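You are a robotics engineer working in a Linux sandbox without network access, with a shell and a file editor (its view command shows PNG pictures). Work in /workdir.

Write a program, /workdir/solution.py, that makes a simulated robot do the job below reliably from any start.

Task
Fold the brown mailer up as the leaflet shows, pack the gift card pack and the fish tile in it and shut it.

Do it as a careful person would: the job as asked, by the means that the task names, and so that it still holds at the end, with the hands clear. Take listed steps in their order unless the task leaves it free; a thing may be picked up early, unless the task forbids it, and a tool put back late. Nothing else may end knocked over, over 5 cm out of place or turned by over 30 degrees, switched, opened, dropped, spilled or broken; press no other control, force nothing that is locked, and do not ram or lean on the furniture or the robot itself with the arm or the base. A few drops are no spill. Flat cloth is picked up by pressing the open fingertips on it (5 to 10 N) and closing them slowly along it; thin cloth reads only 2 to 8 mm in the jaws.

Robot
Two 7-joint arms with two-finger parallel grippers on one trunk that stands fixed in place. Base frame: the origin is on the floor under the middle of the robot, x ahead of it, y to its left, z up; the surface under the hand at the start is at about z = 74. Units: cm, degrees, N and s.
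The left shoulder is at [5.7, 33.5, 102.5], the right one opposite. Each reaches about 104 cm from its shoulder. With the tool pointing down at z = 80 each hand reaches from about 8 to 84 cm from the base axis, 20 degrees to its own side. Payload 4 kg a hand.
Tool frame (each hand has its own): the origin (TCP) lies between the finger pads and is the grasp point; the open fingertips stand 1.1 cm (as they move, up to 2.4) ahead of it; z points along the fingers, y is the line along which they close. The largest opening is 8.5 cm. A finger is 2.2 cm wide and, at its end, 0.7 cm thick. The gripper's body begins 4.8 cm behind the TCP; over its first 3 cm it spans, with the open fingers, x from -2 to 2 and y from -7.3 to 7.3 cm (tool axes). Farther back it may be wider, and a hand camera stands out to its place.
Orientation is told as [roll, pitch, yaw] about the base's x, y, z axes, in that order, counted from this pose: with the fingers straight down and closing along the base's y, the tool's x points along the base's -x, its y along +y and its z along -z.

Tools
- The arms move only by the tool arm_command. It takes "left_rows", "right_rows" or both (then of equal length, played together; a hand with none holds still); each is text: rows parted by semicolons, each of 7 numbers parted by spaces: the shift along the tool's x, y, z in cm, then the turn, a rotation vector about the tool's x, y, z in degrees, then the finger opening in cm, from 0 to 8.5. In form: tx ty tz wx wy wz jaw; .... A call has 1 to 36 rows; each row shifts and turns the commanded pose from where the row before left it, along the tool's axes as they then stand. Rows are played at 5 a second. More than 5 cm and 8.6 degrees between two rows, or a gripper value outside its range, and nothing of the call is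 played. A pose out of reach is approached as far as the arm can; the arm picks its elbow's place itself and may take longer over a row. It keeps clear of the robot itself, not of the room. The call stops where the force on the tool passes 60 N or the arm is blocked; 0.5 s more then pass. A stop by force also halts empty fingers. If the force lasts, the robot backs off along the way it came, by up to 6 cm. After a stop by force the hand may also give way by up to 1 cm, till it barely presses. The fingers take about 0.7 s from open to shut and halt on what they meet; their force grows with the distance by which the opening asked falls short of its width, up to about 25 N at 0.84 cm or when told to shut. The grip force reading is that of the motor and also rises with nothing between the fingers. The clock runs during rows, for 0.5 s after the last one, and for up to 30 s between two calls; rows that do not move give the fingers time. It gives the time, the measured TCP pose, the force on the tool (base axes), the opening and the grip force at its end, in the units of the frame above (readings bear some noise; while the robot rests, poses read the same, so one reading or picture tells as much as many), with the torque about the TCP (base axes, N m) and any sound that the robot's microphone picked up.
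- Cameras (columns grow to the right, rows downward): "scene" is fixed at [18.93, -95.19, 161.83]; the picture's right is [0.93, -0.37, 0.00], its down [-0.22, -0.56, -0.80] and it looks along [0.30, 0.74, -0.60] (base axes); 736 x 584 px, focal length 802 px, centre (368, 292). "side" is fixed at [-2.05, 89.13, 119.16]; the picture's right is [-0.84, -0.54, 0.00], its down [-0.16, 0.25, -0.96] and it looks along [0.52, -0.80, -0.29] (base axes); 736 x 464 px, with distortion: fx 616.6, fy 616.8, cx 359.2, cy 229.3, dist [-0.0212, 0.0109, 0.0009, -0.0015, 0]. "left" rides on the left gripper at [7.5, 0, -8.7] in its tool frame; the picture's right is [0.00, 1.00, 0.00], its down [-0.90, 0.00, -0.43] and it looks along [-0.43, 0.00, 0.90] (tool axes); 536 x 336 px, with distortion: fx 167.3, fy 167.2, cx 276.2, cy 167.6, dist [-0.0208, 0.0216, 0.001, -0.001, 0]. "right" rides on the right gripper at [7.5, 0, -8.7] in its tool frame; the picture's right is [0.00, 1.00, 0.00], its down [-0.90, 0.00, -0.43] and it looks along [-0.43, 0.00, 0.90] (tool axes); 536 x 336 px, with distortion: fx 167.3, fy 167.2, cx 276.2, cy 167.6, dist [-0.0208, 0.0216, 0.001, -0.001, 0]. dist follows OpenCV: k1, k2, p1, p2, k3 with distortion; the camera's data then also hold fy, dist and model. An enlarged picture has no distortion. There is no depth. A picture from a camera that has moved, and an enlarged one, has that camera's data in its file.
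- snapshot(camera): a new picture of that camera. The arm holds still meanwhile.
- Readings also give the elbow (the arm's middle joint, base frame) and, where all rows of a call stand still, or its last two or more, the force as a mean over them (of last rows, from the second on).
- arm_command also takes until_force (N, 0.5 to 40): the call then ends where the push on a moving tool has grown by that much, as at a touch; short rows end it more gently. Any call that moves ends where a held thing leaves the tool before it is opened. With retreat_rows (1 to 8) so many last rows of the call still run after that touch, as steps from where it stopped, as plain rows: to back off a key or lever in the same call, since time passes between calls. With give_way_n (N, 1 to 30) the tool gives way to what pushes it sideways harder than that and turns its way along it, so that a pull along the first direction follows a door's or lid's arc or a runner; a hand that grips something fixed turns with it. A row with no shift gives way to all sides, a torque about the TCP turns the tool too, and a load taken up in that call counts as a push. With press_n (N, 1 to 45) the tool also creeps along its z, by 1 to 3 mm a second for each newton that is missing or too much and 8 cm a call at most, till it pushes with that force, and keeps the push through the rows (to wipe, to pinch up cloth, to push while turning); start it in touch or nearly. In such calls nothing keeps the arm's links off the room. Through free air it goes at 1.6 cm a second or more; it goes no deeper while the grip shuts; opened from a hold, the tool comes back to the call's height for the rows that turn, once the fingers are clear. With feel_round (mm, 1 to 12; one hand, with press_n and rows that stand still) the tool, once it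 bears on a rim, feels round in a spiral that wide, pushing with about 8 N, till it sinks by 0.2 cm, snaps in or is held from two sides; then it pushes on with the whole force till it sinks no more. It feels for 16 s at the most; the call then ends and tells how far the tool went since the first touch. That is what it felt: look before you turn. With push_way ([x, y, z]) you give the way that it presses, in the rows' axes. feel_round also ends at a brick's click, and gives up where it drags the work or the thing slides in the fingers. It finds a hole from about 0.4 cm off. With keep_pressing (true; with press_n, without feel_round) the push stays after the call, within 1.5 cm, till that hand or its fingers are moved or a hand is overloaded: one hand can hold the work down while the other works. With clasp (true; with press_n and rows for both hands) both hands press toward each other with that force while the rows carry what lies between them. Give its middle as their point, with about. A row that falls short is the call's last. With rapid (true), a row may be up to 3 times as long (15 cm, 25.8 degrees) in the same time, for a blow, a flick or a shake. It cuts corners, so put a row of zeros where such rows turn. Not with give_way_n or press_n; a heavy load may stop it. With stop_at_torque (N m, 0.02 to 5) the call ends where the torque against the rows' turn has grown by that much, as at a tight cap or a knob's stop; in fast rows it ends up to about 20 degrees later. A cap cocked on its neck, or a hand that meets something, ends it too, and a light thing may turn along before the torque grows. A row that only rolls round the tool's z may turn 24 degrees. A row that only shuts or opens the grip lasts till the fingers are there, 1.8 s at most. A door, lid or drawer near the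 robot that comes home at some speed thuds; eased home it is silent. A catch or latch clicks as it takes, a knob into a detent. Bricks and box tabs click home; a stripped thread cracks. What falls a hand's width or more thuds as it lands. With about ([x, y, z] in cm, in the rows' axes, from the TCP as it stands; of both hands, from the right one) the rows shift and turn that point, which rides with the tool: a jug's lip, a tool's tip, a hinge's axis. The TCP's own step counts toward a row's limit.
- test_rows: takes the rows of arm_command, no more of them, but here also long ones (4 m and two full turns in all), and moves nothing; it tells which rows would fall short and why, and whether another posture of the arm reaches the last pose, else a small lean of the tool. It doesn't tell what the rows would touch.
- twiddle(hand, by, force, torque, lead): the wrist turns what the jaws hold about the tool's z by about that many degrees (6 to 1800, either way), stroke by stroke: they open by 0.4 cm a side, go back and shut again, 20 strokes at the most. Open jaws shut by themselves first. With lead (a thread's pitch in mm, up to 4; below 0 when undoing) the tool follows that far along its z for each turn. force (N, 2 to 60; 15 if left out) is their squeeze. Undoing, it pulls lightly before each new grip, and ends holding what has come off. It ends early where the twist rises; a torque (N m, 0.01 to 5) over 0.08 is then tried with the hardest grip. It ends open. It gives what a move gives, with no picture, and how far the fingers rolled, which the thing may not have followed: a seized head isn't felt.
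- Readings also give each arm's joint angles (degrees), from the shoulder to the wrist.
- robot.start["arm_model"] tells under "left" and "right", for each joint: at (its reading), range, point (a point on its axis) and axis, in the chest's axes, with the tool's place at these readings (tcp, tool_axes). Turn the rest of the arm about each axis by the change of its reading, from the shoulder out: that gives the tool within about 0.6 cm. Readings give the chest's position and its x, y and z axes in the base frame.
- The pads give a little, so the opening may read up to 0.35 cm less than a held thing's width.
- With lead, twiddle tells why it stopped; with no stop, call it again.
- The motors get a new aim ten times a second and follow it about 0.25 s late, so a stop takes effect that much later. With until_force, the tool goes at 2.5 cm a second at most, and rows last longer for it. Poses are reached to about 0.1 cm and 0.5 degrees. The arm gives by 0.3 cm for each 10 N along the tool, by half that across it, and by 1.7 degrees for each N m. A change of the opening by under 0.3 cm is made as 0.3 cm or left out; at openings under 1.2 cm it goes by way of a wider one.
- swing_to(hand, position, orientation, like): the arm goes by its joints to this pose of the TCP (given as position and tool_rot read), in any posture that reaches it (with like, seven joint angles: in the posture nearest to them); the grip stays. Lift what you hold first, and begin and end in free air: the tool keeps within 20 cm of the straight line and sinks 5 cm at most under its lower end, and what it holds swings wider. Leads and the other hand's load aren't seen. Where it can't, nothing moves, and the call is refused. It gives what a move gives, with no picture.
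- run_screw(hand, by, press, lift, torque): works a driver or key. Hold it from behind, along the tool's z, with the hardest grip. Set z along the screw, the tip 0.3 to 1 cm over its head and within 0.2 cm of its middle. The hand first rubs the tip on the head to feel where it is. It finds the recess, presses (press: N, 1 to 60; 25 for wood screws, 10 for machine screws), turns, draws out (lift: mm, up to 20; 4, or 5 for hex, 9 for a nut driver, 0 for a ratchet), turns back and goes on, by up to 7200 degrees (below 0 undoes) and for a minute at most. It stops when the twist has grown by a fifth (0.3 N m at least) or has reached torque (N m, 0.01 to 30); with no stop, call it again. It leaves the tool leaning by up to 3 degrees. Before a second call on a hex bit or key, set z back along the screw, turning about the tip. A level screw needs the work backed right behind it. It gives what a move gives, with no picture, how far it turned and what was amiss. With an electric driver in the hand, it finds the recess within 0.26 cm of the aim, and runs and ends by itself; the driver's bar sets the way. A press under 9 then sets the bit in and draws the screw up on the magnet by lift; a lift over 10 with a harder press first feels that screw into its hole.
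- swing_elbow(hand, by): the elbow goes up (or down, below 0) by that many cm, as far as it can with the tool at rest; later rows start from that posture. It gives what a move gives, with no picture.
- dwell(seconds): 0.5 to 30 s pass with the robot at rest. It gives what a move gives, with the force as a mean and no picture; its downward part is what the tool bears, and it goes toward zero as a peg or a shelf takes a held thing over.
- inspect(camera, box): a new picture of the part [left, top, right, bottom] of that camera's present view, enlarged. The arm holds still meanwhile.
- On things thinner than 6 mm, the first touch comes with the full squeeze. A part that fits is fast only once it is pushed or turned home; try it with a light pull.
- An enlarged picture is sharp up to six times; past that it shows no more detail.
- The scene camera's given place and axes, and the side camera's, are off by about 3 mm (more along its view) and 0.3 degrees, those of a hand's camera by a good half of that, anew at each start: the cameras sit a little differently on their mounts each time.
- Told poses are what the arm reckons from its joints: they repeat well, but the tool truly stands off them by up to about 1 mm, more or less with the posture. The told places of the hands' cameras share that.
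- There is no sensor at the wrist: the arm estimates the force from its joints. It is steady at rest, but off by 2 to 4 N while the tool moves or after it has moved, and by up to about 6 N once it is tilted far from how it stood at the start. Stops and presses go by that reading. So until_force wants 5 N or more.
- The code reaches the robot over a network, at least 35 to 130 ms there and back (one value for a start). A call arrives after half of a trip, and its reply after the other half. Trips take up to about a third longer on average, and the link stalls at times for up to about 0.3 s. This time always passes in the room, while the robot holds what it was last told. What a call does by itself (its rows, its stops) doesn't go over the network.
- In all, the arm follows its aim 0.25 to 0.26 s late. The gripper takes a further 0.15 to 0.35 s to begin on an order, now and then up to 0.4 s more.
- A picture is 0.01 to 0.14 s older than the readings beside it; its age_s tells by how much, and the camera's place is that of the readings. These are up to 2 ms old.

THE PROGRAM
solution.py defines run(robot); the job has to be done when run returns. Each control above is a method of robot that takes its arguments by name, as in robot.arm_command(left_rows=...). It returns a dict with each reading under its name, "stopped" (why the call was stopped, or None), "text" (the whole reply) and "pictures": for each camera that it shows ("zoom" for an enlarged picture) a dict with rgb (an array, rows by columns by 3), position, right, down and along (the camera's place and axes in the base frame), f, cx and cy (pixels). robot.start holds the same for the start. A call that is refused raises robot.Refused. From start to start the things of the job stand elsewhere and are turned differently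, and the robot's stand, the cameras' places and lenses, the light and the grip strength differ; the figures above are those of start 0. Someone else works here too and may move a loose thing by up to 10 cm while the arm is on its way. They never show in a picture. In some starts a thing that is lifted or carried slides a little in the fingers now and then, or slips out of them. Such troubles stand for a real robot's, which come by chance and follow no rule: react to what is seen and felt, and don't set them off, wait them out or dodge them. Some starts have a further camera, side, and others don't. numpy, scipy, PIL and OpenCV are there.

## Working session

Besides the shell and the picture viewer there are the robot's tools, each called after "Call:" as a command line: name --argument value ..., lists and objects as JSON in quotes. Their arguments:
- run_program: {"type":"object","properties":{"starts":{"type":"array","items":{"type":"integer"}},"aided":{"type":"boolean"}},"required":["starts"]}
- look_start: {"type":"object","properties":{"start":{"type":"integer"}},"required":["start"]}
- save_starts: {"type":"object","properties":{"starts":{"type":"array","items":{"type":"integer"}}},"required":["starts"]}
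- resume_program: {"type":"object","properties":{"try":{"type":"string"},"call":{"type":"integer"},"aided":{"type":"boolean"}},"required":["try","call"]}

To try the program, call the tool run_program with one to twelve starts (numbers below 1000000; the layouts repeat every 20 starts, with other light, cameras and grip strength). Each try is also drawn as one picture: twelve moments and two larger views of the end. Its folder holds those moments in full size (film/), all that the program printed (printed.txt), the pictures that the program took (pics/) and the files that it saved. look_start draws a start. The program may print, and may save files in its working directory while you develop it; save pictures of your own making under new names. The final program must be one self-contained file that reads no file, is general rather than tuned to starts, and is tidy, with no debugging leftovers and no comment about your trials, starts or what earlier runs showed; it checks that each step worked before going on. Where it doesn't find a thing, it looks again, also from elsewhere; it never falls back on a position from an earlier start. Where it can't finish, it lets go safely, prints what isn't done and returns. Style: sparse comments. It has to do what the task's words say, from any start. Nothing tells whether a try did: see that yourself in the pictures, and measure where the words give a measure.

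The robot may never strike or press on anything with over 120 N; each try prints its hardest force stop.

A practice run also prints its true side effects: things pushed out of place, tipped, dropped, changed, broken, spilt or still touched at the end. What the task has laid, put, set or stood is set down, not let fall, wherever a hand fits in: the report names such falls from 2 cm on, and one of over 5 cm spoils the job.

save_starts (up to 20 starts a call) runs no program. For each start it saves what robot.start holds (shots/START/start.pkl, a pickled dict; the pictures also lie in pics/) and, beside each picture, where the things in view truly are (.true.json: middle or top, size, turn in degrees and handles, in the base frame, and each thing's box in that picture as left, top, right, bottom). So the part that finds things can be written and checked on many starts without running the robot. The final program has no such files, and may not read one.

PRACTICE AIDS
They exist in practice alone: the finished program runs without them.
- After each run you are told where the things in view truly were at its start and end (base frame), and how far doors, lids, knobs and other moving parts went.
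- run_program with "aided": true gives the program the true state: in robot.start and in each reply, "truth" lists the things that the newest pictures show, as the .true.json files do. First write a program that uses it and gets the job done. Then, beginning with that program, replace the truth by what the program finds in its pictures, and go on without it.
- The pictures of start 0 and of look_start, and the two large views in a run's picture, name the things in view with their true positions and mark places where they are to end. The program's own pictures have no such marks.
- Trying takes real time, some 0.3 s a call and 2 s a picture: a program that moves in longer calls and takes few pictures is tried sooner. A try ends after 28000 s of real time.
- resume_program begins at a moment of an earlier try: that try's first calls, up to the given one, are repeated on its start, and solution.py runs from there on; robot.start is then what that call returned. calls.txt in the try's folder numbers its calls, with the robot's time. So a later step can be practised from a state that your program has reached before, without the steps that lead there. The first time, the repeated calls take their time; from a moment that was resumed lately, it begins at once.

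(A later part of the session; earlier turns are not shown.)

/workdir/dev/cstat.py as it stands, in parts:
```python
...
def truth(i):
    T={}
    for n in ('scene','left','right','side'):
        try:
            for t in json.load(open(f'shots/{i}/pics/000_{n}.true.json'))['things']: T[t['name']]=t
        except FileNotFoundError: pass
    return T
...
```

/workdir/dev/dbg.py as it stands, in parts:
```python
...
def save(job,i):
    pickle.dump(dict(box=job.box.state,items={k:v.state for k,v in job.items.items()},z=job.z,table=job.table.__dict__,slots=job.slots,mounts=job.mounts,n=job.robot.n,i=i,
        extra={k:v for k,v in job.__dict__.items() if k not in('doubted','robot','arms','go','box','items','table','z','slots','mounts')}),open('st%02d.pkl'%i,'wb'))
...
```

```bash
cd /workdir; sed -n 381,720p src/c_job.py; cat src/d_run.py
```

```text
                break
            aim += min(8, lack * 1.3)
            self.go({'right': wall(aim)}, step=0.3)
        arms.wait(5)
        self.go({'right': [wall(angle) for angle in np.linspace(aim, 75, 9)]})
        self.box.state.update(back=87, lid=-40, tuck=20)
        self.go({'right': [(f(0, 11, 3), behind(55), 0), (f(24, 11, 3.5), behind(55), 0)]})
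        self.go({'left': [(f(0, -0.3, 14), on_base, 0), (f(-22, -2, 22), DOWN, 0)],
                 'right': [(f(26, 8, 12), behind(20), 0), (f(26, 2, 22), DOWN, 0)]}, step=3)

    def by_front_wall(self, hand, goal):
        """Pinches the front wall, takes the mailer to the goal and keeps hold. Returns the way off it."""
        f, s = self.box.frame(), SIDE[hand]

        def grip(f, r, jaw, angle=90):
            c, n = cs(angle)
            return f(s * (4.2 + r * 0.36), -6.15 - r * c, 0.15 + r * n), f.lean(s * 20, 0, f.V * s), jaw

        self.go({hand: [grip(f, 16, 3, 87), grip(f, 9, 3, 87)]}, step=3)
        self.confirm()
        self.go({hand: [grip(f, 2.4, 3, 87), grip(f, 2.4, 0.7)]})
        self.arms.pinch(hand)
        self.go({hand: [grip(f.toward(goal, share), 2.4, 0) for share in np.linspace(0, 1, 6)]}, step=1.5)
        self.box.put(goal)
        return [grip(goal, 2.4, 3), grip(goal, 14, 3), (goal(s * 22, -6, 20), None, 0)]

    def bring_to(self, goal):
        self.go({'left': (vec(goal.x, max(goal.y, self.box['y']) + 30, self.z + 28), DOWN, 0)}, step=4)
        self.go({'right': self.by_front_wall('right', goal)})

    def fold_ears(self, s):
        hand, other = hands(s)
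        f = self.box.frame()
        self.go({hand: (f(s * 22, -4, 16), f.lean(s * 35, 0, f.V * s), 0)}, step=3)
        way_off = self.by_front_wall(other, f)
        for e, ear, hinge, forward in ((-1, 'front ear', 6.26, 0), (1, 'back ear', 6.7, 15)):
            rot = f.lean(s * 35, -forward, f.V * s)

            def at(angle, r=4.2):
                c, n = cs(angle)
                return f(s * (9.5 + r * c + 0.8 * n), e * (hinge - r * n + 0.8 * c), 3.2), rot, 0

            self.go({hand: [(f(s * 20, e * 10.7, 4.2), rot, 0), at(-35, 6.5), *map(at, np.linspace(-35, 145, 20))]})
            self.arms.wait(5)
            self.go({hand: [*map(at, np.linspace(145, 60, 5)), (f(s * 20, e * 2, 4.2), rot, 0)]})
            self.box.state[ear, s] = 85
        self.go({hand: (f(s * 22, -4, 18), rot, 0), other: way_off})

    def fold_side(self, s):
        """Takes up the side where it stands: flat, half raised, or rolled but not yet locked."""
        arms, f, outer = self.arms, self.box.frame(), self.box['outer', s]
        hand, other = hands(s)
        holder, level = f.lean(-s * 15, 0, f.V * s - f.U), f.lean(0, 0, -f.U)
        self.go({other: [(f(-s * 12, -2, 18), holder, 0), (f(-s * 4, 0, 10), holder, 0)],
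                 hand: [(f(s * 22, -2, 16), level, 4), (f(s * 22, 0, 8 if outer < 25 else 16), level, 4)]}, step=3)
        self.confirm()
        arms.hold_down(other, f(-s * 4, 0, 0), holder, 36 if outer < 25 else 26)
        if outer < 25:
            self.raise_side(s)
        if not self.locked and outer < 75:
            self.right_back_wall(other)
        if outer < 75:
            self.roll_side(s)
        else:
            self.go({hand: [(f(s * 9.4, 2.5, 10), level, 3), (f(s * 9.4, 2.5, 2.6), level, 3)]})
        self.press_ridge(s)
        self.go({hand: [(f(s * 9.4, -2, 10), None, None), (f(s * 18, -2, 18), level, 0)]})
        if arms.opening(other) > 0.12:
            arms.jaws(other, 3)
        self.go({other: [(arms.tip(other) + Z * 9, None, None), (f(-s * 20, -2, 18), None, 0)]})

    def raise_side(self, s):
        """Turns the inner wall up and draws the outer wall up after it."""
        f, hand = self.box.frame(), hands(s)[0]
        self.turn_up(hand, f(s * 16.62, 0, 0), s * f.U, 5.83, -f.U, jaw=4, depth=2.4)
        self.arms.ease(26)
        self.go({hand: [(f(s * (9.83 + 6.79 * c), 0, 1.65 + 6.79 * n), None, 0) for c, n in map(cs, np.linspace(10, 91, 16))]})
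        self.arms.wait(3)
        self.box.state.update({('outer', s): 47, ('inner', s): 25})
        self.go({hand: [(None, None, 3), (f(s * 11, 0, 15.5), None, 3), (f(s * 25, 0, 17), f.lean(s * 20, 0, -f.U), 3)]})

    def right_back_wall(self, hand):
        """Holds the back wall upright by one ear; were it to lean, the other ear would jam under the ridge."""
        arms, f, s = self.arms, self.box.frame(), SIDE[hand]
        level = f.lean(0, 0, -f.U)
        self.go({hand: [(arms.tip(hand) + Z * 8.5, None, 0), (f(s * 10, 2, 9), level, 4.5), (f(s * 10, 2.3, 2.8), level, 4.5),
                        (f(s * 9.5, 2.3, 2.8), level, 0.7)]}, step=1.5)
        idle = arms.lift_force(hand)
        arms.pinch(hand)
        self.go({hand: (f(s * 9.5, 1.9, 1.7), f.lean(0, -10, -f.U), 0)}, step=0.3)
        arms.keep_down(hand, 15, idle)

    def roll_side(self, s):
        """One finger holds the outer wall up while the other rolls the inner wall over it and down."""
        f, hand = self.box.frame(), hands(s)[0]

        def jaws(u_in, z_in, u_out, z_out):
            tilt = np.degrees(np.arctan2(z_in - z_out, u_out - u_in))
            return f(s * (u_in + u_out) / 2, 2.5, (z_in + z_out) / 2), f.lean(s * tilt, 0, -f.U), np.hypot(u_out - u_in, z_in - z_out)

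        self.go({hand: [jaws(24, 12, 28, 7.5), jaws(18.5, 8.5, 22.5, 4)]})
        self.go({hand: [jaws(15.5, 8.5, 19.5, 4), jaws(12.5, 9, 16.5, 4.5), jaws(9.5, 9.3, 13.5, 4.8)]}, step=1)
        self.go({hand: [jaws(7.8, 9, 11.5, 4.3), jaws(6.6, 8.4, 10.2, 3.6)]}, step=0.7)
        self.go({hand: [jaws(9.2 - 3.9 * cs(a)[0], 6.3 - 3.9 * cs(a)[1], 10, np.interp(a, (-30, 0, 45, 90), (3.6, 3.3, 2.5, 2.4)))
                        for a in np.linspace(-25, 78, 22)]})
        self.go({hand: [jaws(8.55, 2.6, 10.05, 2.6)] * 3})

    def press_ridge(self, s):
        """Tilted astride the wall, the palm comes down on the ridge and presses the tabs into their slots."""
        arms, f, hand = self.arms, self.box.frame(), hands(s)[0]
        self.go({hand: (f(s * 9.4, 2.8, 2.8), f.lean(0, -35, -f.U), 1.5)}, step=1, turn=5)
        arms.jaws(hand, 0.9)
        arms.heard, idle = '', arms.lift_force(hand)
        self.go({hand: (f(s * 9.4, 2.8, 1.3), None, None)}, step=0.3, may_stop=True)
        for force in (20, 30, 40, 48):
            arms.bear(hand, force, idle)
            arms.wait(1)
            if 'click' in arms.heard:
                self.locked.add(s)
                break
        arms.bear(hand, 34, idle)
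        arms.wait(4)
        self.go({hand: (arms.tip(hand) + Z * 0.6, None, None)}, may_stop=True)
        arms.jaws(hand, 2.5)
        self.box.state.update({('outer', s): 89.6, ('ridge', s): 88, ('inner', s): 91, ('front ear', s): 89.5, ('back ear', s): 89.5,
                               'front': 89, 'back': 89})

    @staticmethod
    def lid_axes(f, lean):
        """For a lid that leans back by this angle: a point on it, the way up along it and its inward normal."""
        c, s = cs(lean)
        along, inward = f.V * s + Z * c, Z * s - f.V * c
        return (lambda u, l, d=0: f(u, 6.15, 6.23) + along * l + inward * d), along, inward

    def lid_lean(self):
        return 90 - self.box['back'] - self.box['lid']

    def fold_wing(self, s):
        f, rest = self.box.frame(), self.lid_lean()
        hand, other = hands(s)
        out = f.U * s
        on, along, inward = self.lid_axes(f, 22)
        holder = axes(out * cs(20)[1] - along * cs(20)[0], inward * s)

        def grip(lean, l, jaw, d=0):
            return self.lid_axes(f, lean)[0](s * (0.5 - (l - 10.5) * 0.36), l, d), holder, jaw

        def push(angle, r=4.0):
            (c, n), (ct, st) = cs(angle), cs(np.interp(angle, (40, 130), (0, 38)))
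            return (on(s * (8.7 + r * c + 0.8 * n), 7.2, r * n - 0.8 * c),
                    axes(-(unit(along + out) * ct + inward * st), -inward * s), 0)

        self.go({other: [(f(-s * 12, 8, 28), holder, 5), grip(rest, 19, 5, 1.5)],
                 hand: (f(s * 24, 4, 20), f.lean(s * 35, 0, f.V * s), 0)}, step=2.5)
        self.confirm()
        self.go({other: [grip(rest, 11, 5, 0.8), grip(rest, 10.5, 2), grip(rest, 10.5, 0.7)]}, step=1.5)
        self.arms.pinch(other)
        self.go({other: grip(22, 10.5, 0)}, step=1)
        self.go({hand: [push(-25, 8), *map(push, np.linspace(-25, 160, 30))]})
        self.arms.wait(5)
        self.go({hand: [*map(push, np.linspace(160, 70, 6)), (f(s * 22, 4, 18), None, 0)]})
        self.box.state['wing', s] = 94
        self.go({other: [grip(22, 10.5, 3), grip(22, 19, 3, 1), (f(-s * 18, 6, 28), f.lean(-s * 20, 0, -f.V * s), 0)]})

    def fold_tuck(self):
        """Bends the flap over in the pinch; the light mailer rocks back on its edge for that."""
        f, rest = self.box.frame(), self.lid_lean()
        first, rock = self.box['tuck'] - rest, max(0, 50 - rest)

        def grip(tilt, angle, r, jaw):
            v, z = 11.97 * cs(rest)[1] - 0.15, 6.23 + 11.97 * cs(rest)[0]
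            (c, s), (ca, sa) = cs(tilt), cs(angle)
            way = Z * ca - f.V * sa
            return f(0, 6.3 + v * c + z * s, z * c - v * s) + way * r, axes(-way, f.V * ca + Z * sa), jaw

        self.go({'left': (f(-28, 0, 28), DOWN, 0), 'right': [(f(10, 8, 30), f.lean(0, 0, f.V), 4), grip(0, first + 10, 10, 4)]}, step=3)
        self.confirm()
        self.go({'right': [grip(0, first, 2.5, 4), grip(0, first, 2.3, 0.7)]})
        self.arms.pinch('right')
        self.go({'right': [grip(rock * t, first + (65 - first) * t, 2.3, 0) for t in np.linspace(0, 1, 11)]})
        self.arms.wait(5)
        last = 68 - rest
        self.go({'right': [grip(rock * (1 - t), 65 + (last - 65) * t, 2.3, 0) for t in np.linspace(0, 1, 5)]})
        self.box.state['tuck'] = 67
        self.go({'right': [grip(0, last, 2.3, 3), grip(0, last, 10, 3), (f(16, -2, 28), DOWN, 0)]})

    def lower_lid(self):
        """Brings the lid over, wings first, until its crease keeps it half shut."""
        f, rest = self.box.frame(), self.lid_lean()
        U, V = f.U, f.V
        low, high = axes(-(U * 0.7 + V * 0.35 + Z * 0.62), -U), axes(-(U * 0.5 + V * 0.25 + Z * 0.8), -U)
        holder = axes(V * 0.42 + U * 0.25 - Z * 0.91, -U)

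        def push(angle, l=7, u=4.5, rot=low, gap=0.15):
            on, _, inward = self.lid_axes(f, -angle)
            return touch(on(u, l, -gap), rot, inward)

        self.go({'left': [(f(-10, -5, 20), DOWN, 0), (f(-3, -6.4, 13), holder, 0)],
                 'right': [(f(22, 8, 18), low, 0), push(-rest - 15, u=16, gap=1)]}, step=3)
        self.confirm()
        self.go({'right': push(-rest - 15, gap=1)}, step=3)
        self.arms.hold_down('left', f(-3, -6.4, 6.4), holder, 22)
        self.go({'right': [*map(push, np.linspace(-rest - 15, 10, 10)), push(20, 8, 3), push(30, 9, 1.5, high), push(40, 9.5, 0, high)]})
        self.arms.wait(3)
        self.go({'left': [(f(-3, -6.5, 7), None, 0), (f(-3, -8, 7.2), None, 0), (f(-6, -11, 8), f.lean(-10, -10, -U), 0),
                          (f(-18, -10, 10), DOWN, 0), (f(-22, -4, 18), DOWN, 0)]})
        self.go({'right': [push(angle, l, 0, high) for angle, l in ((45, 8.5), (50, 7), (55, 6), (62, 6), (70, 6), (76, 6))]})
        self.arms.wait(5)
        self.box.state['lid'] = 42
        self.go({'right': [*(push(angle, 6, 0, high) for angle in (60, 45, 30)), (f(8, 8, 20), high, 0)]})

    def shut(self):
        """One hand straddles the lid's crease and presses the lid down, the other steers the flap in."""
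        f = self.box.frame()
        U, V = f.U, f.V
        steer = axes(U * 0.3 + V * 0.3 - Z, -U)

        def straddle(tilt, above=0):
            c, s = cs(tilt)
            closing, up = V * c - Z * s, Z * c + V * s
            return f(0, 6.4, 5.4) - closing * 2.5 + up * above, axes(-(up * cs(25)[0] + U * cs(25)[1]), closing), 5

        def flap(lid, angle, r):
            (on, along, inward), (c, s) = self.lid_axes(f, -lid), cs(angle)
            way = inward * c - along * s
            return touch(on(0, 11.97 + r * c, r * s) - way * 0.15, steer, way)

        self.go({'right': [(f(8, 8, 22), straddle(30)[1], 5), straddle(40, 7)],
                 'left': [(f(-13, -7, 20), DOWN, 0), (f(-1, -11.5, 17), steer, 0)]}, step=3)
        self.confirm()
        self.go({'right': [straddle(42, 3), straddle(43)]}, step=0.6)
        self.go({'left': [flap(55, angle, 4.3) for angle in (35, *range(45, 121, 5))]})
        for tilt, lid, angle, r in ((38, 61, 119, 4.3), (34.5, 65, 117, 4.1), (31, 69, 114, 3.6), (27.5, 73, 110, 2.9)):
            self.go({'right': straddle(tilt), 'left': flap(lid, angle, r)}, step=0.5)
        self.go({'left': [(f(-1, -9, 9), None, 0), (f(-22, -6, 20), DOWN, 0)]})
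        self.go({'right': straddle(13)}, turn=3)
        self.arms.wait(3)
        self.box.state.update(lid=90, tuck=89)
        self.go({'right': [straddle(13, 5), (f(0, -3.5, 9), f.lean(20, 0, V), 0), (f(0, -3.5, 7.5), None, 0)]})
        self.go({'right': (f(0, -3.5, 6.4), None, 0)}, step=0.3)
        self.arms.wait(5)
        self.go({'right': [(f(2, -3.5, 12), None, 0), (f(20, -2, 22), DOWN, 0)]})

    # The course of the job

    def withdraw(self):
        """Lets go, backs both hands off along their fingers and raises them, pointing down."""
        arms = self.arms
        arms.holding = None
        arms.sync()

        def upright(hand):
            return axes(-Z, arms.pose(hand)[1][:, 1])

        for move in (lambda hand: (arms.tip(hand) + Z * 0.2, None, min(8, max(3, arms.opening(hand) + 1.2))),
                     lambda hand: (arms.tip(hand) - arms.pose(hand)[1][:, 2] * 8, None, None),
                     lambda hand: (arms.tip(hand) + vec(0, -SIDE[hand] * 3, 5), upright(hand), None),
                     lambda hand: (vec(*arms.tip(hand)[:2] - SIDE[hand] * vec(0, 7), self.z + 28), None, None)):
            for hand in HANDS:
                try:
                    self.go({hand: move(hand)}, may_stop=True)
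                except Trouble:
                    pass

    def achieve(self, what, act, measure, done, tries=4):
        for _ in range(tries):
            if done():
                return
            try:
                act()
            except Trouble as trouble:
                print('%s: %s' % (what, trouble))
                self.withdraw()
            measure()
        if not done():
            raise Unfinished(what + ' did not succeed')

    def place(self, goal, free=None):
        self.achieve('moving the mailer', lambda: self.bring_to(goal), lambda: self.look(free),
                     lambda: self.box.frame().near(goal, 2.5, 7))

    def fold(self, what, act, wanted, free=None, at=None, also=lambda: True):
        """Folds until the hinges are measured within their wanted ranges."""
        free = {**dict.fromkeys(wanted, FOLD), **(free or {})}

        def act_in_place():
            if at:
                self.place(at, free)
            act()

        self.achieve(what, act_in_place, lambda: self.look(free),
                     lambda: also() and all(low <= self.box[hinge] <= high for hinge, (low, high) in wanted.items()))

    def set_aside(self, item, done):
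        self.achieve('setting the %s aside' % item.name, lambda: self.park(item), lambda: self.look_at(item), done)

    def clear_the_table(self):
        for item in self.items.values():
            self.set_aside(item, lambda: self.is_clear(item))

    def lay_out(self):
        self.look()
        self.achieve('laying the blank out', lambda: (self.clear_the_table(), self.shove()), self.look,
                     lambda: self.box.frame().near(self.laid_out(), 1.2, 3), tries=6)
        self.clear_the_table()

    def steps(self):
        middle, lid = self.middle(), {'lid': LID, 'tuck': FOLD}
        walls = {'front': WALL, 'back': WALL, **lid}
        yield 'laying the blank out', lambda what: self.lay_out()
        yield 'the front wall', lambda what: self.fold(what, self.fold_front, {'front': (70, 110)})
        yield 'the back wall', lambda what: self.fold(what, self.fold_back, {'back': (70, 110)}, lid, self.drawn_in())
        for s, side in ((-1, 'left'), (1, 'right')):
            yield 'the %s ears' % side, lambda what, s=s: self.fold(
                what, lambda: self.fold_ears(s), {('front ear', s): (50, 120), ('back ear', s): (50, 120)}, walls, middle)
        for s, side in ((1, 'right'), (-1, 'left')):
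            yield 'the %s side' % side, lambda what, s=s: self.fold(
                what, lambda: self.fold_side(s), {('outer', s): (78, 102)}, {('ridge', s): FOLD, ('inner', s): FOLD, **walls},
                middle, lambda: s in self.locked)
        for s, side in ((1, 'right'), (-1, 'left')):
            yield 'the %s wing' % side, lambda what, s=s: self.fold(what, lambda: self.fold_wing(s), {('wing', s): (78, 120)}, lid, middle)
        yield 'the tuck flap', lambda what: self.fold(what, self.fold_tuck, {'tuck': (50, 110)}, lid, middle)
        for item in self.items.values():
            yield 'packing the ' + item.name, lambda what, item=item: self.achieve(
                what, lambda: self.pack(item), lambda: self.look_inside(item), lambda: item.name in self.slots)
        yield 'lowering the lid', lambda what: self.fold(what, self.lower_lid, {'lid': (25, 100)}, lid, middle)
        yield 'shutting the lid', lambda what: self.fold(what, self.shut, {'lid': (85, 100)}, lid)


def run(robot):
    job = Job(robot)
    left = ['looking the table over', 'all that follows']
    try:
        job.start()
        steps = list(job.steps())
        for i, (what, step) in enumerate(steps):
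            left = [name for name, _ in steps[i:]]
            step(what)
        print('The mailer is folded, packed and shut.')
    except (Trouble, Unfinished, robot.Refused) as reason:
        job.withdraw()
        print('Stopped: %s. Not done: %s.' % (reason, ', '.join(left)))
```

```bash
cd /workdir; cat dev/b.py dev/dbg.py dev/last.sh dev/sum.sh dev/rf.py dev/mock.py dev/vt.py
```

```text
import sys,glob,pickle
# b.py [last] [run step]
src=''.join(open(f).read() for f in sorted(glob.glob('/workdir/src/[a-d]_*.py')))
if sys.argv[1:]==['final']: open('/workdir/solution.py','w').write(src); sys.exit()
last=int(sys.argv[1]) if len(sys.argv)>1 else 99; res=None
if len(sys.argv)>3:
    d=glob.glob('/workdir/runs/%03d_*'%int(sys.argv[2]))[0]; res=open(d+'/st%02d.pkl'%int(sys.argv[3]),'rb').read(); print(d.split('/')[-1],'call',pickle.loads(res)['n'])
    import zlib,base64; res='__import__("zlib").decompress(__import__("base64").b64decode(%r))'%base64.b64encode(zlib.compress(res))
open('/workdir/solution.py','w').write(src+open('/workdir/dev/dbg.py').read()+'\nLAST=%d\nRESUME=%s\n'%(last,res))


# ---- development harness ----
import pickle, sys, os, traceback, time
from PIL import Image
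np.set_printoptions(precision=2, suppress=True, linewidth=200)
_L=open('log.txt','w')
def log(*a): _L.write(' '.join(map(str,a))+'\n'); _L.flush()
def print_(*a): log('PRINT',*a); print(*a)
NM={'front':'front wall','back':'back wall','lid':'lid','tuck':'tuck flap'}
for s_,w_ in ((-1,'left'),(1,'right')):
    NM.update({('front ear',s_):w_+' front ear',('back ear',s_):w_+' back ear',('outer',s_):w_+' outer wall',('ridge',s_):w_+' wall top',('inner',s_):w_+' inner wall',('wing',s_):w_+' lid wing'})
def short(k): return k if isinstance(k,str) else ''.join(w[0] for w in k[0].split())+'LR'[k[1]>0]
class Spy:
    def __init__(s,robot,n0=0):
        s.r=robot; s.start=robot.start; s.Refused=robot.Refused; s.n=n0; s.T={}; s.last=robot.start; s.note(robot.start); s.prev=''
    def note(s,r):
        for t in r.get('truth',[]): s.T[t['name'].replace('brown mailer ','')]=dict(t,n=s.n)
    def pose(s):
        m=s.T.get('brown mailer')
        if not m: return None
        yaw=m['yaw']; a,b=s.T.get('left outer wall'),s.T.get('right outer wall')
        if a and b and a['n']==b['n']==m['n']:
            d=np.array(b['pivot'])-a['pivot']; y2=np.degrees(np.arctan2(d[1],d[0])); yaw=yaw+np.clip(wrap(y2-yaw),-.5,.5)
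        return (*m['centre'][:2],yaw)
    def __getattr__(s,name):
        def call(**kw):
            r=getattr(s.r,name)(**kw); s.n+=1; s.note(r)
            if name in ('inspect','snapshot'): return r
            s.last=r
            fr=sys._getframe(1)
            while fr.f_code.co_name in ('go','jaws','wait','take','pinch','<lambda>','swing','keep_down'): fr=fr.f_back
            hs=[h for h in HANDS if h+'_rows' in kw or kw.get('hand')==h]
            def tip(h): return np.array(r[h+'_position'])+rpy(*r[h+'_tool_rot'])[:,2]*ahead(np.clip(r[h+'_opening'],0,8.5))
            p=s.pose(); tr=''
            if p:
                tr='%.1f %.1f %.1f'%p+(' tilt%d'%s.T['brown mailer']['tilt'] if s.T['brown mailer']['tilt'] else '')
                now={short(k):round(s.T[v]['now']) for k,v in NM.items() if v in s.T}
                old=getattr(s,'old',{}); tr+=''.join(' %s=%d'%(k,v) for k,v in now.items() if abs(v-old.get(k,0))>=2); s.old={k:(v if abs(v-old.get(k,0))>=2 else old.get(k,0)) for k,v in now.items()}
                for k in ITEMS:
                    if k in s.T:
                        c=tuple(s.T[k]['centre']); o=s.__dict__.setdefault('io',{})
                        if k in o and np.abs(np.subtract(c,o[k])).max()>.25: tr+=' %s%s/%d%s'%(k[:4],c,s.T[k]['yaw'],'T%d'%s.T[k]['tilt'] if s.T[k].get('tilt') else '')
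                        o[k]=c
            extra=[l[:150] for l in r['text'].split('\n') if not l.startswith(('time_s','left_','right_','chest','left joints','right joints','stopped','stops so far'))]
            log('#%d %s:%d'%(s.n,fr.f_code.co_name,fr.f_lineno),' '.join('%s(%.1f %.1f %.2f)F(%.0f %.0f %.0f)%s'%(h[0],*tip(h),*r[h+'_wrist_force'],'o%.2f'%r[h+'_opening'] if r[h+'_opening']>.05 else '') for h in hs),'STOP '+re.sub(r'stopped in row |the force on the tool |[(]the readings.*|; the commanded.*','',str(r['stopped']))[:90] if r['stopped'] else '',extra or '','|',tr)
            for h in hs:
                j=r[h+'_joint angles']
                if j[5]<12 or abs(j[6])>170 or j[3]>140: log('   J',h,[round(x) for x in j])
            if 'out of reach' in r['text']: log('   joints',r['left_joint angles'],r['right_joint angles'])
            return r
        return call
Spy.old={}
_fit=Job.fit; _misfit=Fit.misfit; MIS=[]
def misfit(s,state):
    m=_misfit(s,state); MIS.append((m,dict(state))); return m
Fit.misfit=misfit
def draw(thing,views,state,name):
    ims=[]
    for v in views[:2]:
        im=v.rgb.copy()
        for p in thing.parts(state): cv2.polylines(im,[cv2.convexHull((v.project(p)*16).astype(np.int32))],True,(0,255,255),1,cv2.LINE_AA,4)
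        ims.append(im)
    Image.fromarray(np.hstack(ims)).save(name+'.jpg',quality=88)
_vi=View.__init__
def vi(s,picture,height): _vi(s,picture,height); s.rgb=picture['rgb']; s.pic=picture
View.__init__=vi
def err(spy,thing,st):
    if thing.name in ITEMS:
        t=spy.T.get(thing.name); return 'err %.2f %.2f %.1f'%(st['x']-t['centre'][0],st['y']-t['centre'][1],wrap(st['yaw']-t['yaw'],180)) if t else ''
    p=spy.pose(); return 'err %.2f %.2f %.1f'%(st['x']-p[0],st['y']-p[1],wrap(st['yaw']-p[2])) if p else ''
def fit(s,thing,views,free=None,search=False):
    MIS.clear(); st0=dict(thing.state); t0=time.process_time(); ok=_fit(s,thing,views,free,search); spy=s.robot
    st=MIS[-1][1] if MIS else thing.state
    log('FIT@%d'%spy.n,thing.name[:6],'ok' if ok else 'BAD','m',' '.join('%.2f'%m for m,_ in MIS),'(%.1f %.1f %.1f)'%(st['x'],st['y'],st['yaw']),err(spy,thing,st),' '.join('%s=%.0f/%s'%(short(k),st[k],'%.0f'%spy.T[NM[k]]['now'] if NM[k] in spy.T else '?') for k in (free or {})))
    draw(thing,views,st,'f%03d'%spy.n)
    pickle.dump(dict(name=thing.name,st0=st0,free=free,search=search,pics=[{k:v_ for k,v_ in v.pic.items()} for v in views],T=spy.T,pose=spy.pose(),z=s.z),open('f%03d_%s.pkl'%(spy.n,thing.name[:4]),'wb'))
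    return ok
Job.fit=fit
def confirm(s,*a,**k):
    got=[]; mf=Fit.misfit
    def m(f,st): r=mf(f,st); got.append((f,r)); return r
    Fit.misfit=m
    try: _confirm(s,*a,**k)
    finally:
        Fit.misfit=mf
        if got:
            f,r=got[-1]; log('CONF@%d'%s.robot.n,'m %.2f'%r,err(s.robot,s.box,s.box.state)); draw(s.box,f.views,s.box.state,'c%03d'%s.robot.n)
            pickle.dump(dict(st=dict(s.box.state),pics=[v.pic for v in f.views],T=s.robot.T,pose=s.robot.pose(),z=s.z),open('c%03d.pkl'%s.robot.n,'wb'))
_confirm=Job.confirm; Job.confirm=confirm
def save(job,i):
    pickle.dump(dict(box=job.box.state,items={k:v.state for k,v in job.items.items()},z=job.z,table=job.table.__dict__,slots=job.slots,mounts=job.mounts,n=job.robot.n,i=i,
        extra={k:v for k,v in job.__dict__.items() if k not in('doubted','robot','arms','go','box','items','table','z','slots','mounts')}),open('st%02d.pkl'%i,'wb'))
def run(robot):
    import builtins
    globals()['print']=lambda *a:(log('PRINT',*a),builtins.print(*a))
    first=0
    try:
        if RESUME:
            d=pickle.loads(RESUME); spy=Spy(robot,d['n']); job=Job.__new__(Job); job.robot=spy; job.arms=Arms(spy); job.go=job.arms.go
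            job.z=d['z']; job.table=Table.__new__(Table); job.table.__dict__.update(d['table']); job.slots=d['slots']; job.mounts=d['mounts']; job.locked=set(); job.doubted=None; job.__dict__.update(d['extra'])
            job.box=Thing('mailer'); job.box.state=d['box']; job.items={k:Thing(k,**v) for k,v in d['items'].items()}; first=d['i']
        else:
            spy=Spy(robot); job=Job(spy); job.start(); log('TABLE z %.2f edge %.1f foot %.1f'%(job.z,job.table.edge,job.table.foot))
            t=job.table; Image.fromarray((np.dstack([t.leaflet*255,t.top*120+t.open*100,job.in_the_way()*200])[::-1,::-1]).astype('u1')).save('table.png')
        for i,(what,step) in enumerate(job.steps()):
            if i<first: continue
            save(job,i); log('STEP',i,what,'call',spy.n,'t=%.0f'%spy.last['time_s'])
            if i>LAST: break
            step(what)
        else: log('DONE t=%.0f'%spy.last['time_s'])
    except Exception as e:
        log('ABORT',repr(e)[:200],spy.last['left_joint angles'],spy.last['right_joint angles'])
        if not isinstance(e,(Trouble,Unfinished)): log(traceback.format_exc()[-900:])
d=$(ls -d /workdir/runs/* | sort -t/ -k4 -n | tail -${1:-1} | head -1); echo $d; cat $d/log.txt; cat $d/printed.txt
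#!/bin/sh
# short summary of the last k runs
for d in $(ls -d /workdir/runs/* | sort -t/ -k4 -n | tail -${1:-1}); do echo == $d; grep -E "^(STEP|PRINT|ABORT|DONE|FIT.*BAD|Trace|  File|[A-Za-z]*Error)|STOP stopped in row [0-9]+ \(.* hand\): the force on the tool (pass|exce)|out of reach" $d/log.txt | cut -c1-${2:-150} | awk '/^STEP/{s=s" "$2"@"$(NF-1);next}{if(s)print "S"s; s=""; print}END{if(s)print "S"s}'; done
# refit saved fits offline: rf.py run [pattern]
import sys,pickle,glob,time
exec(open('/workdir/src/a_base.py').read()+open('/workdir/src/b_see.py').read())
def load(f):
    d=pickle.load(open(f,'rb')); vs=[View(p,d['z']) for p in d['pics']]
    st=sorted(glob.glob(f.rsplit('/',1)[0]+'/st*.pkl'))
    if st: tb=Table.__new__(Table); tb.__dict__.update(pickle.load(open(st[0],'rb'))['table'])
    else: tb=Table(vs,d['z'])
    th=Thing(d['name']); th.state=d['st0']; return d,vs,tb,th
if __name__=='__main__':
  for f in sorted(glob.glob('/workdir/runs/%03d_*/f%s.pkl'%(int(sys.argv[1]),sys.argv[2] if len(sys.argv)>2 else '*'))):
    d,vs,tb,th=load(f); F=Fit(th,vs,tb,d['free']); s=F.refine(F.search() if d['search'] else th.state)
    p=d['pose'] if d['name']=='mailer' else (*d['T'][d['name']]['centre'][:2],d['T'][d['name']]['yaw'])
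    print(f[-13:],'m%.2f err %.2f %.2f %.1f'%(F.misfit(s),s['x']-p[0],s['y']-p[1],wrap(s['yaw']-p[2],180)),{k:round(s[k]) for k in d['free'] or {}},tb.edge,tb.foot)
import sys,pickle,glob
src=''.join(open(f).read() for f in sorted(glob.glob('/workdir/src/[a-c]_*.py')))
exec(compile(src,'sol','exec'))
def metrics(hand,p,R):
    w=p-31.0*R[:,2]-SHOULDER[hand]; d=np.linalg.norm(w); el=np.degrees(np.arcsin(w[2]/d)); az=np.arctan2(w[1],w[0])
    A=np.degrees(np.arccos(np.clip((42.08**2+d*d-31.43**2)/(2*42.08*d),-1,1))); j2=90-el-A
    h=vec(np.cos(az),np.sin(az),0); e=42.08*(h*cs(j2)[1]+Z*cs(j2)[0]); fa=unit(w-e)
    n=np.cross(Z,h); j6=np.degrees(np.arccos(np.clip(fa@R[:,2],-1,1)))*np.sign(np.cross(fa,R[:,2])@n)
    return d,j2,j6
class Mock:
    def __init__(s):
        st=pickle.load(open('/workdir/shots/101/start.pkl','rb')); s.start=st; s.P={h:[vec(46,-SIDE[h]*20,104),DOWN,0] for h in HANDS}; s.start=dict(st,**s.reply()); s.seen={}
    def reply(s):
        r={'text':'heard: click','stopped':None}
        for h,(p,R,j) in s.P.items():
            r[h+'_position']=list(p); r[h+'_tool_rot']=list(Rotation.from_matrix(R@np.diag([-1.,1,-1])).as_euler('xyz',degrees=True)); r[h+'_opening']=max(j,.3) if j<4.4 or j>4.6 else 5.45; r[h+'_wrist_force']=[0,0,0]; r[h+'_joint angles']=[-15,20,-50,80,17,85,143]
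        return r
    def dwell(s,**k): return s.reply()
    def arm_command(s,**k):
        fr=sys._getframe(1)
        while fr.f_code.co_name in ('go','jaws','pinch','hold_down'): fr=fr.f_back
        for h in HANDS:
            for row in k.get(h+'_rows','').split(';'):
                if not row: continue
                v=np.array(row.split(),float); p,R,j=s.P[h]; s.P[h]=[p+R@v[:3],R@turned(v[3:6]),v[6]]
                s.seen.setdefault((fr.f_code.co_name,fr.f_lineno,h),[]).append(metrics(h,*s.P[h][:2]))
        return s.reply()
    def report(s,tag):
        for k,v in s.seen.items():
            v=np.array(v); lo,hi=v.min(0),v.max(0)
            bad=[t for t,c in (('near%.0f'%lo[0],lo[0]<29),('far%.0f'%hi[0],hi[0]>70),('j2=%.0f'%lo[1],lo[1]<6),('j6=%.0f'%lo[2],lo[2]<5),('j6=%.0f'%hi[2],hi[2]>110)) if c]
            if bad: print(tag,*k,*bad)
        s.seen={}
def job(edge=26,foot=72.5):
    m=Mock(); J=Job(m); J.confirm=lambda:None; J.arms.bear=lambda *a:None
    J.table=Table.__new__(Table); J.table.__dict__.update(pickle.load(open('/workdir/runs/063_start101/st01.pkl','rb'))['table']); J.table.edge=edge; J.table.foot=foot
    return m,J
if __name__=='__main__':
    m,J=job(*map(float,sys.argv[1:3])); dx=float(sys.argv[3]) if len(sys.argv)>3 else 0
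    def do(tag,fn,*a): J.stand_by(); fn(*a); J.stand_by(); m.report(tag)
    J.box.put(J.laid_out()); do('front',J.fold_front); do('back',J.fold_back); do('bring',J.bring_to,J.middle())
    f=J.middle(); J.box.put(Frame(f.x+dx,f.y,f.yaw,74)); J.box.state.update(lid=-23,back=80)
    for s in (-1,1): do('ears%d'%s,J.fold_ears,s)
    for s in (1,-1): do('side%d'%s,J.fold_side,s)
    for s in (1,-1): do('wing%d'%s,J.fold_wing,s)
    do('tuck',J.fold_tuck); do('lower',J.lower_lid); do('shut',J.shut)
import sys,pickle,time,json
sys.path.insert(0,'/workdir/dev')
exec(open('/workdir/src/a_base.py').read()+open('/workdir/src/b_see.py').read())
from cstat import truth
from PIL import Image
np.set_printoptions(precision=2,suppress=True,linewidth=200)
def und(p):
    K=np.array([[p['f'],0,p['cx']-.5],[0,p['fy'],p['cy']-.5],[0,0,1]]); K2=np.array([[230,0,367.5],[0,230,230],[0,0,1.]])
    m=cv2.initUndistortRectifyMap(K,np.array(p['dist']),None,K2,(736,461),cv2.CV_32FC1)
    return dict(p,rgb=cv2.remap(p['rgb'],*m,cv2.INTER_CUBIC),f=230,cx=368,cy=230.5)
def paint(v):
    im=np.zeros((*v.shape,3),np.uint8); im[v.green]=(0,110,0); im[v.brown]=(200,150,60); im[v.white]=255; im[v.marks['fish tile']]=(0,0,255); im[v.marks['gift card pack']]=(255,0,0); return im
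if __name__=='__main__':
  ims=[]
  for i in map(int,sys.argv[1:]):
    st=pickle.load(open(f'/workdir/shots/{i}/start.pkl','rb')); T=truth(i); t0=time.time()
    vs=[View(und(st['pictures'][h]),74) for h in HANDS]; tb=Table(vs,74)
    out=[]
    for nm,k in (('mailer','brown mailer'),*((n,n) for n in ITEMS)):
        th=Thing(nm,x=0,y=0,yaw=0,z=74); th.state.update({h:0 for h in HINGES})
        F=Fit(th,vs,tb); s=F.search()
        if s is None: out.append('none'); continue
        s=F.refine(s); t=T[k]
        out.append('%5.2f %5.2f %5.1f m%.2f'%(s['x']-t['centre'][0],s['y']-t['centre'][1],wrap(s['yaw']-t['yaw'],360 if nm=='mailer' else 180),F.misfit(s)))
    print(i,'edge %.1f foot %.1f'%(tb.edge,tb.foot),' | '.join(out),'%.1fs'%(time.time()-t0))
    ims.append(cv2.resize(paint(vs[1]),None,fx=.5,fy=.5,interpolation=cv2.INTER_AREA))
  Image.fromarray(np.vstack([np.hstack(ims[k:k+4]) for k in range(0,len(ims)//4*4,4)])).save('/tmp/a.png')
```

```bash
cd /workdir; ls runs/067_start115 runs/067_start115/pics | head -70; head -30 runs/067_start115/log.txt | cut -c1-200
```

```text
runs/067_start115:
c034.jpg
c034.pkl
c043.jpg
c043.pkl
c067.jpg
c067.pkl
calls.txt
f010.jpg
f010_gift.pkl
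f010_mail.pkl
f013.jpg
f013_fish.pkl
f013_gift.pkl
f019.jpg
f019_mail.pkl
f021.jpg
f021_fish.pkl
f030.jpg
f030_fish.pkl
f040.jpg
f040_mail.pkl
f064.jpg
f064_mail.pkl
f099.jpg
f099_mail.pkl
f112.jpg
f112_mail.pkl
f125.jpg
f125_mail.pkl
f138.jpg
f138_mail.pkl
f151.jpg
f151_mail.pkl
film
film.png
log.txt
pics
printed.txt
solution.py
st00.pkl
st01.pkl
st02.pkl
st03.pkl
table.png

runs/067_start115/pics:
000_left.json
000_left.png
000_right.json
000_right.png
000_scene.json
000_scene.png
000_side.json
000_side.png
007_zoom.json
007_zoom.png
008_zoom.json
008_zoom.png
010_zoom.json
010_zoom.png
011_zoom.json
011_zoom.png
014_zoom.json
014_zoom.png
015_zoom.json
015_zoom.png
021_zoom.json
021_zoom.png
022_zoom.json
#1 start:651 l(45.8 29.2 108.09)F(0 -1 -0) r(49.8 -33.6 108.11)F(1 1 0)   | 32.7 4.7 -118.0
#2 rise:588 l(42.0 22.0 112.04)F(0 0 1) r(42.0 -22.0 112.09)F(0 0 -0)   | 32.7 4.7 -118.0
   J right [74, 18, 81, 81, -18, 96, -176]
#3 rise:588 l(42.0 22.0 112.02)F(-0 -0 1) r(42.0 -22.0 112.07)F(0 0 -1)   | 32.7 4.7 -118.0
   J right [74, 18, 81, 80, -18, 96, -175]
#4 unwind:619 r(42.0 -22.0 112.04)F(0 1 -1)   | 32.7 4.7 -118.0
#5 rise:588 l(42.0 22.0 112.01)F(1 -0 -0) r(42.0 -22.0 112.03)F(-1 1 -1)   | 32.7 4.7 -118.0
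#8 rise:588 l(52.0 34.1 110.03)F(0 -1 1) r(52.1 -34.1 110.07)F(0 0 1)   | 32.7 4.7 -118.0
FIT@10 mailer ok m 0.02 (32.7 4.5 -117.9) err -0.00 -0.25 0.1 
FIT@10 gift c BAD m 1.00 0.44 (83.7 -65.8 -86.4) err 22.60 -40.46 75.6 
#11 rise:588 l(42.0 22.0 112.02)F(0 -1 0) r(42.1 -22.1 112.05)F(0 0 0)   | 32.7 4.7 -118.0
FIT@13 gift c ok m 1.00 0.07 (79.2 -64.5 0.5) err 18.05 -39.21 -17.5 
FIT@13 fish t ok m 1.00 0.00 (53.6 29.2 95.6) err 0.13 -0.19 2.6 
#14 feel_table:669 r(49.3 -24.5 76.09)F(1 1 0)   | 32.7 4.7 -118.0
#15 feel_table:670 r(49.3 -24.5 74.01)F(0 1 1) STOP 17 (right hand): changed by as much as was asked  | 32.7 4.7 -118.0
#16 feel_table:673 r(48.9 -24.5 101.99)F(0 0 -1)   | 32.7 4.7 -118.1
TABLE z 74.01 edge 20.5 foot 72.0
STEP 0 laying the blank out call 16 t=35
#17 stand_by:626 l(39.9 24.4 102.01)F(1 -0 1) r(40.0 -15.5 101.96)F(-1 -0 -0)   | 32.7 4.7 -118.1
FIT@19 mailer ok m 0.02 (32.8 4.5 -118.0) err 0.12 -0.23 0.1 
#20 take_up:732 l(53.6 29.2 79.97)F(-0 -1 1)o7.41   | 32.7 4.7 -118.1
FIT@21 fish t ok m 0.00 (53.3 29.4 93.2) err -0.15 -0.01 0.2 
#22 take_up:745 l(53.4 29.4 74.67)F(-0 -1 1)o7.41   | 32.7 4.7 -118.1
#23 take_up:746 l(53.4 29.4 74.71)F(-0 -1 0)o5.68   | 32.7 4.7 -118.1
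#24 take_up:747 l(53.4 29.4 74.87)F(0 0 0)o5.40   | 32.7 4.7 -118.1
#25 take_up:748 l(53.4 29.4 75.97)F(1 -1 -1)o5.40   | 32.7 4.7 -118.1 fish(53.4, 29.4, 75.9)/-87
#26 park:766 l(55.0 32.0 75.95)F(-1 -1 -1)o5.40   | 32.7 4.7 -118.1 fish(55.1, 32.0, 75.9)/-60
#27 park:768 l(55.1 32.0 74.87)F(-2 1 0)o5.40   | 32.7 4.7 -118.1 fish(55.1, 31.9, 74.8)/-60
#28 park:769 l(55.1 32.0 74.70)F(-0 1 -0)o7.43   | 32.7 4.7 -118.1
#29 park:771 l(55.0 32.0 86.06)F(0 -0 0)o7.43   | 32.7 4.7 -118.1
```

```bash
cd /workdir; python3 -c "
from PIL import Image
import numpy as np
d='runs/067_start115/'
a=[Image.open(d+'pics/%s_zoom.png'%n).convert('RGB').resize((600,376)) for n in ('007','008','010','011')]
im=Image.new('RGB',(1200,752+300))
for i,x in enumerate(a): im.paste(x,((i%2)*600,(i//2)*376))
im.paste(Image.open(d+'table.png'),(0,760)); im.paste(Image.open(d+'pics/000_scene.png').resize((378,300)),(600,752))
im.save('/tmp/a.png')"
```

```text
(no output)
```

View /tmp/a.png

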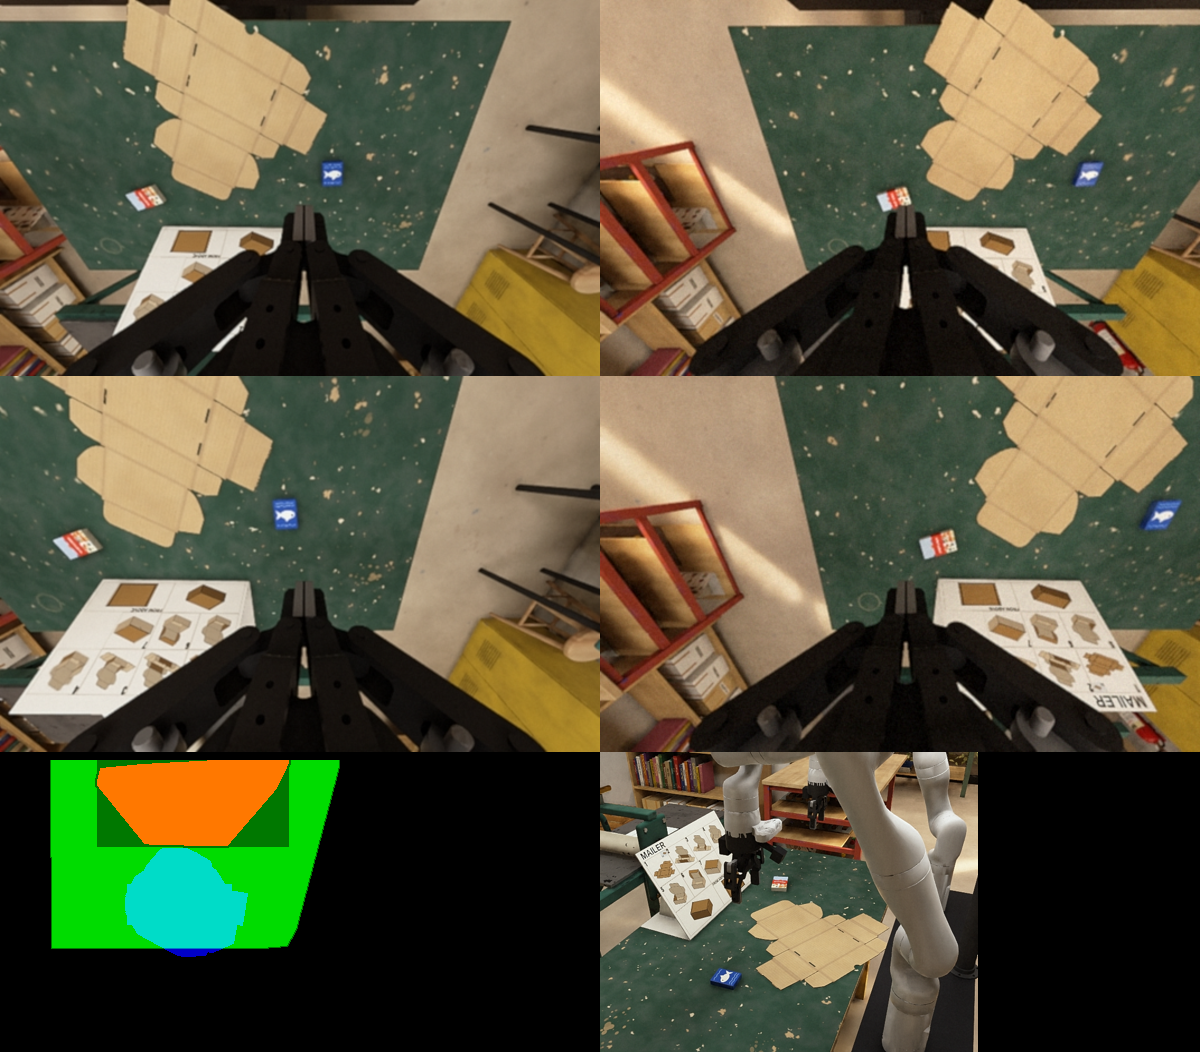

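```bash
cd /workdir; cat dev/cstat.py | head -12; python3 - <<'E'
import sys; sys.path.insert(0,'dev')
from cstat import truth
for i in range(100,120):
    T=truth(i)
    print(i,[(k[:6],T[k]['centre'][:2],round(T[k]['yaw'])) for k in T if 'mailer ' not in k])
E
```

```text
import json,pickle,sys,cv2,numpy as np
sys.path.insert(0,'dev')
from rect import proj
np.set_printoptions(precision=2,suppress=True,linewidth=200)
def truth(i):
    T={}
    for n in ('scene','left','right','side'):
        try:
            for t in json.load(open(f'shots/{i}/pics/000_{n}.true.json'))['things']: T[t['name']]=t
        except FileNotFoundError: pass
    return T
if __name__=='__main__':
100 [('brown ', [49.1, -5.5], -32), ('gift c', [70.9, -26.1], 165), ('fish t', [73.5, 25.4], 180)]
101 [('brown ', [53.7, 7.3], 152), ('gift c', [38.4, -29.2], 17), ('fish t', [49.3, 32.7], -170)]
102 [('brown ', [37.7, 1.1], -72), ('gift c', [70.9, -24.1], 105), ('fish t', [42.5, 22.7], -53)]
103 [('brown ', [52.7, 0.1], 172), ('gift c', [55.5, -40.8], 65), ('fish t', [62.9, 19.8], 98)]
104 [('brown ', [44.4, -2.8], -97), ('gift c', [49.1, -37.1], -31), ('fish t', [60.7, 35.2], -131)]
105 [('brown ', [37.6, 3.8], -100), ('gift c', [51.9, -24.8], 130), ('fish t', [63.5, 27.3], 140)]
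106 [('brown ', [40.7, 1.7], -104), ('gift c', [60.1, -26.6], -113), ('fish t', [55.5, 25.0], 28)]
107 [('brown ', [52.4, -10.1], 101), ('gift c', [40.8, -36.0], 124), ('fish t', [54.2, 22.6], -63)]
108 [('brown ', [40.6, 5.8], 155), ('gift c', [49.1, -32.9], 156), ('fish t', [60.3, 27.8], -49)]
109 [('brown ', [42.8, 16.9], -94), ('gift c', [66.1, -18.3], 42), ('fish t', [57.7, 33.7], -36)]
110 [('brown ', [39.4, 12.2], -115), ('gift c', [56.5, -20.9], -65), ('fish t', [54.5, 42.7], 126)]
111 [('brown ', [36.0, -2.2], -109), ('gift c', [44.1, -30.3], 77), ('fish t', [65.8, 26.0], -112)]
112 [('brown ', [44.9, -4.3], -74), ('gift c', [63.5, -24.1], -36), ('fish t', [56.1, 34.3], -133)]
113 [('brown ', [40.0, 10.9], -76), ('gift c', [63.9, -4.4], 128), ('fish t', [49.1, 33.0], -159)]
114 [('brown ', [46.7, 20.1], -123), ('gift c', [62.3, -13.2], 169), ('fish t', [56.5, 46.3], 113)]
115 [('brown ', [32.7, 4.7], -118), ('gift c', [61.1, -25.3], -162), ('fish t', [53.5, 29.4], -87)]
116 [('brown ', [46.9, -1.2], -82), ('gift c', [61.4, -31.4], -83), ('fish t', [58.8, 24.5], -2)]
117 [('brown ', [39.3, -6.1], -71), ('gift c', [58.8, -28.5], -33), ('fish t', [60.6, 26.3], -172)]
118 [('brown ', [56.5, -11.7], 2), ('gift c', [60.4, -35.2], -9), ('fish t', [69.3, 25.2], -136)]
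119 [('brown ', [42.6, 3.7], -90), ('gift c', [72.9, -19.5], 13), ('fish t', [68.4, 24.0], 93)]
```

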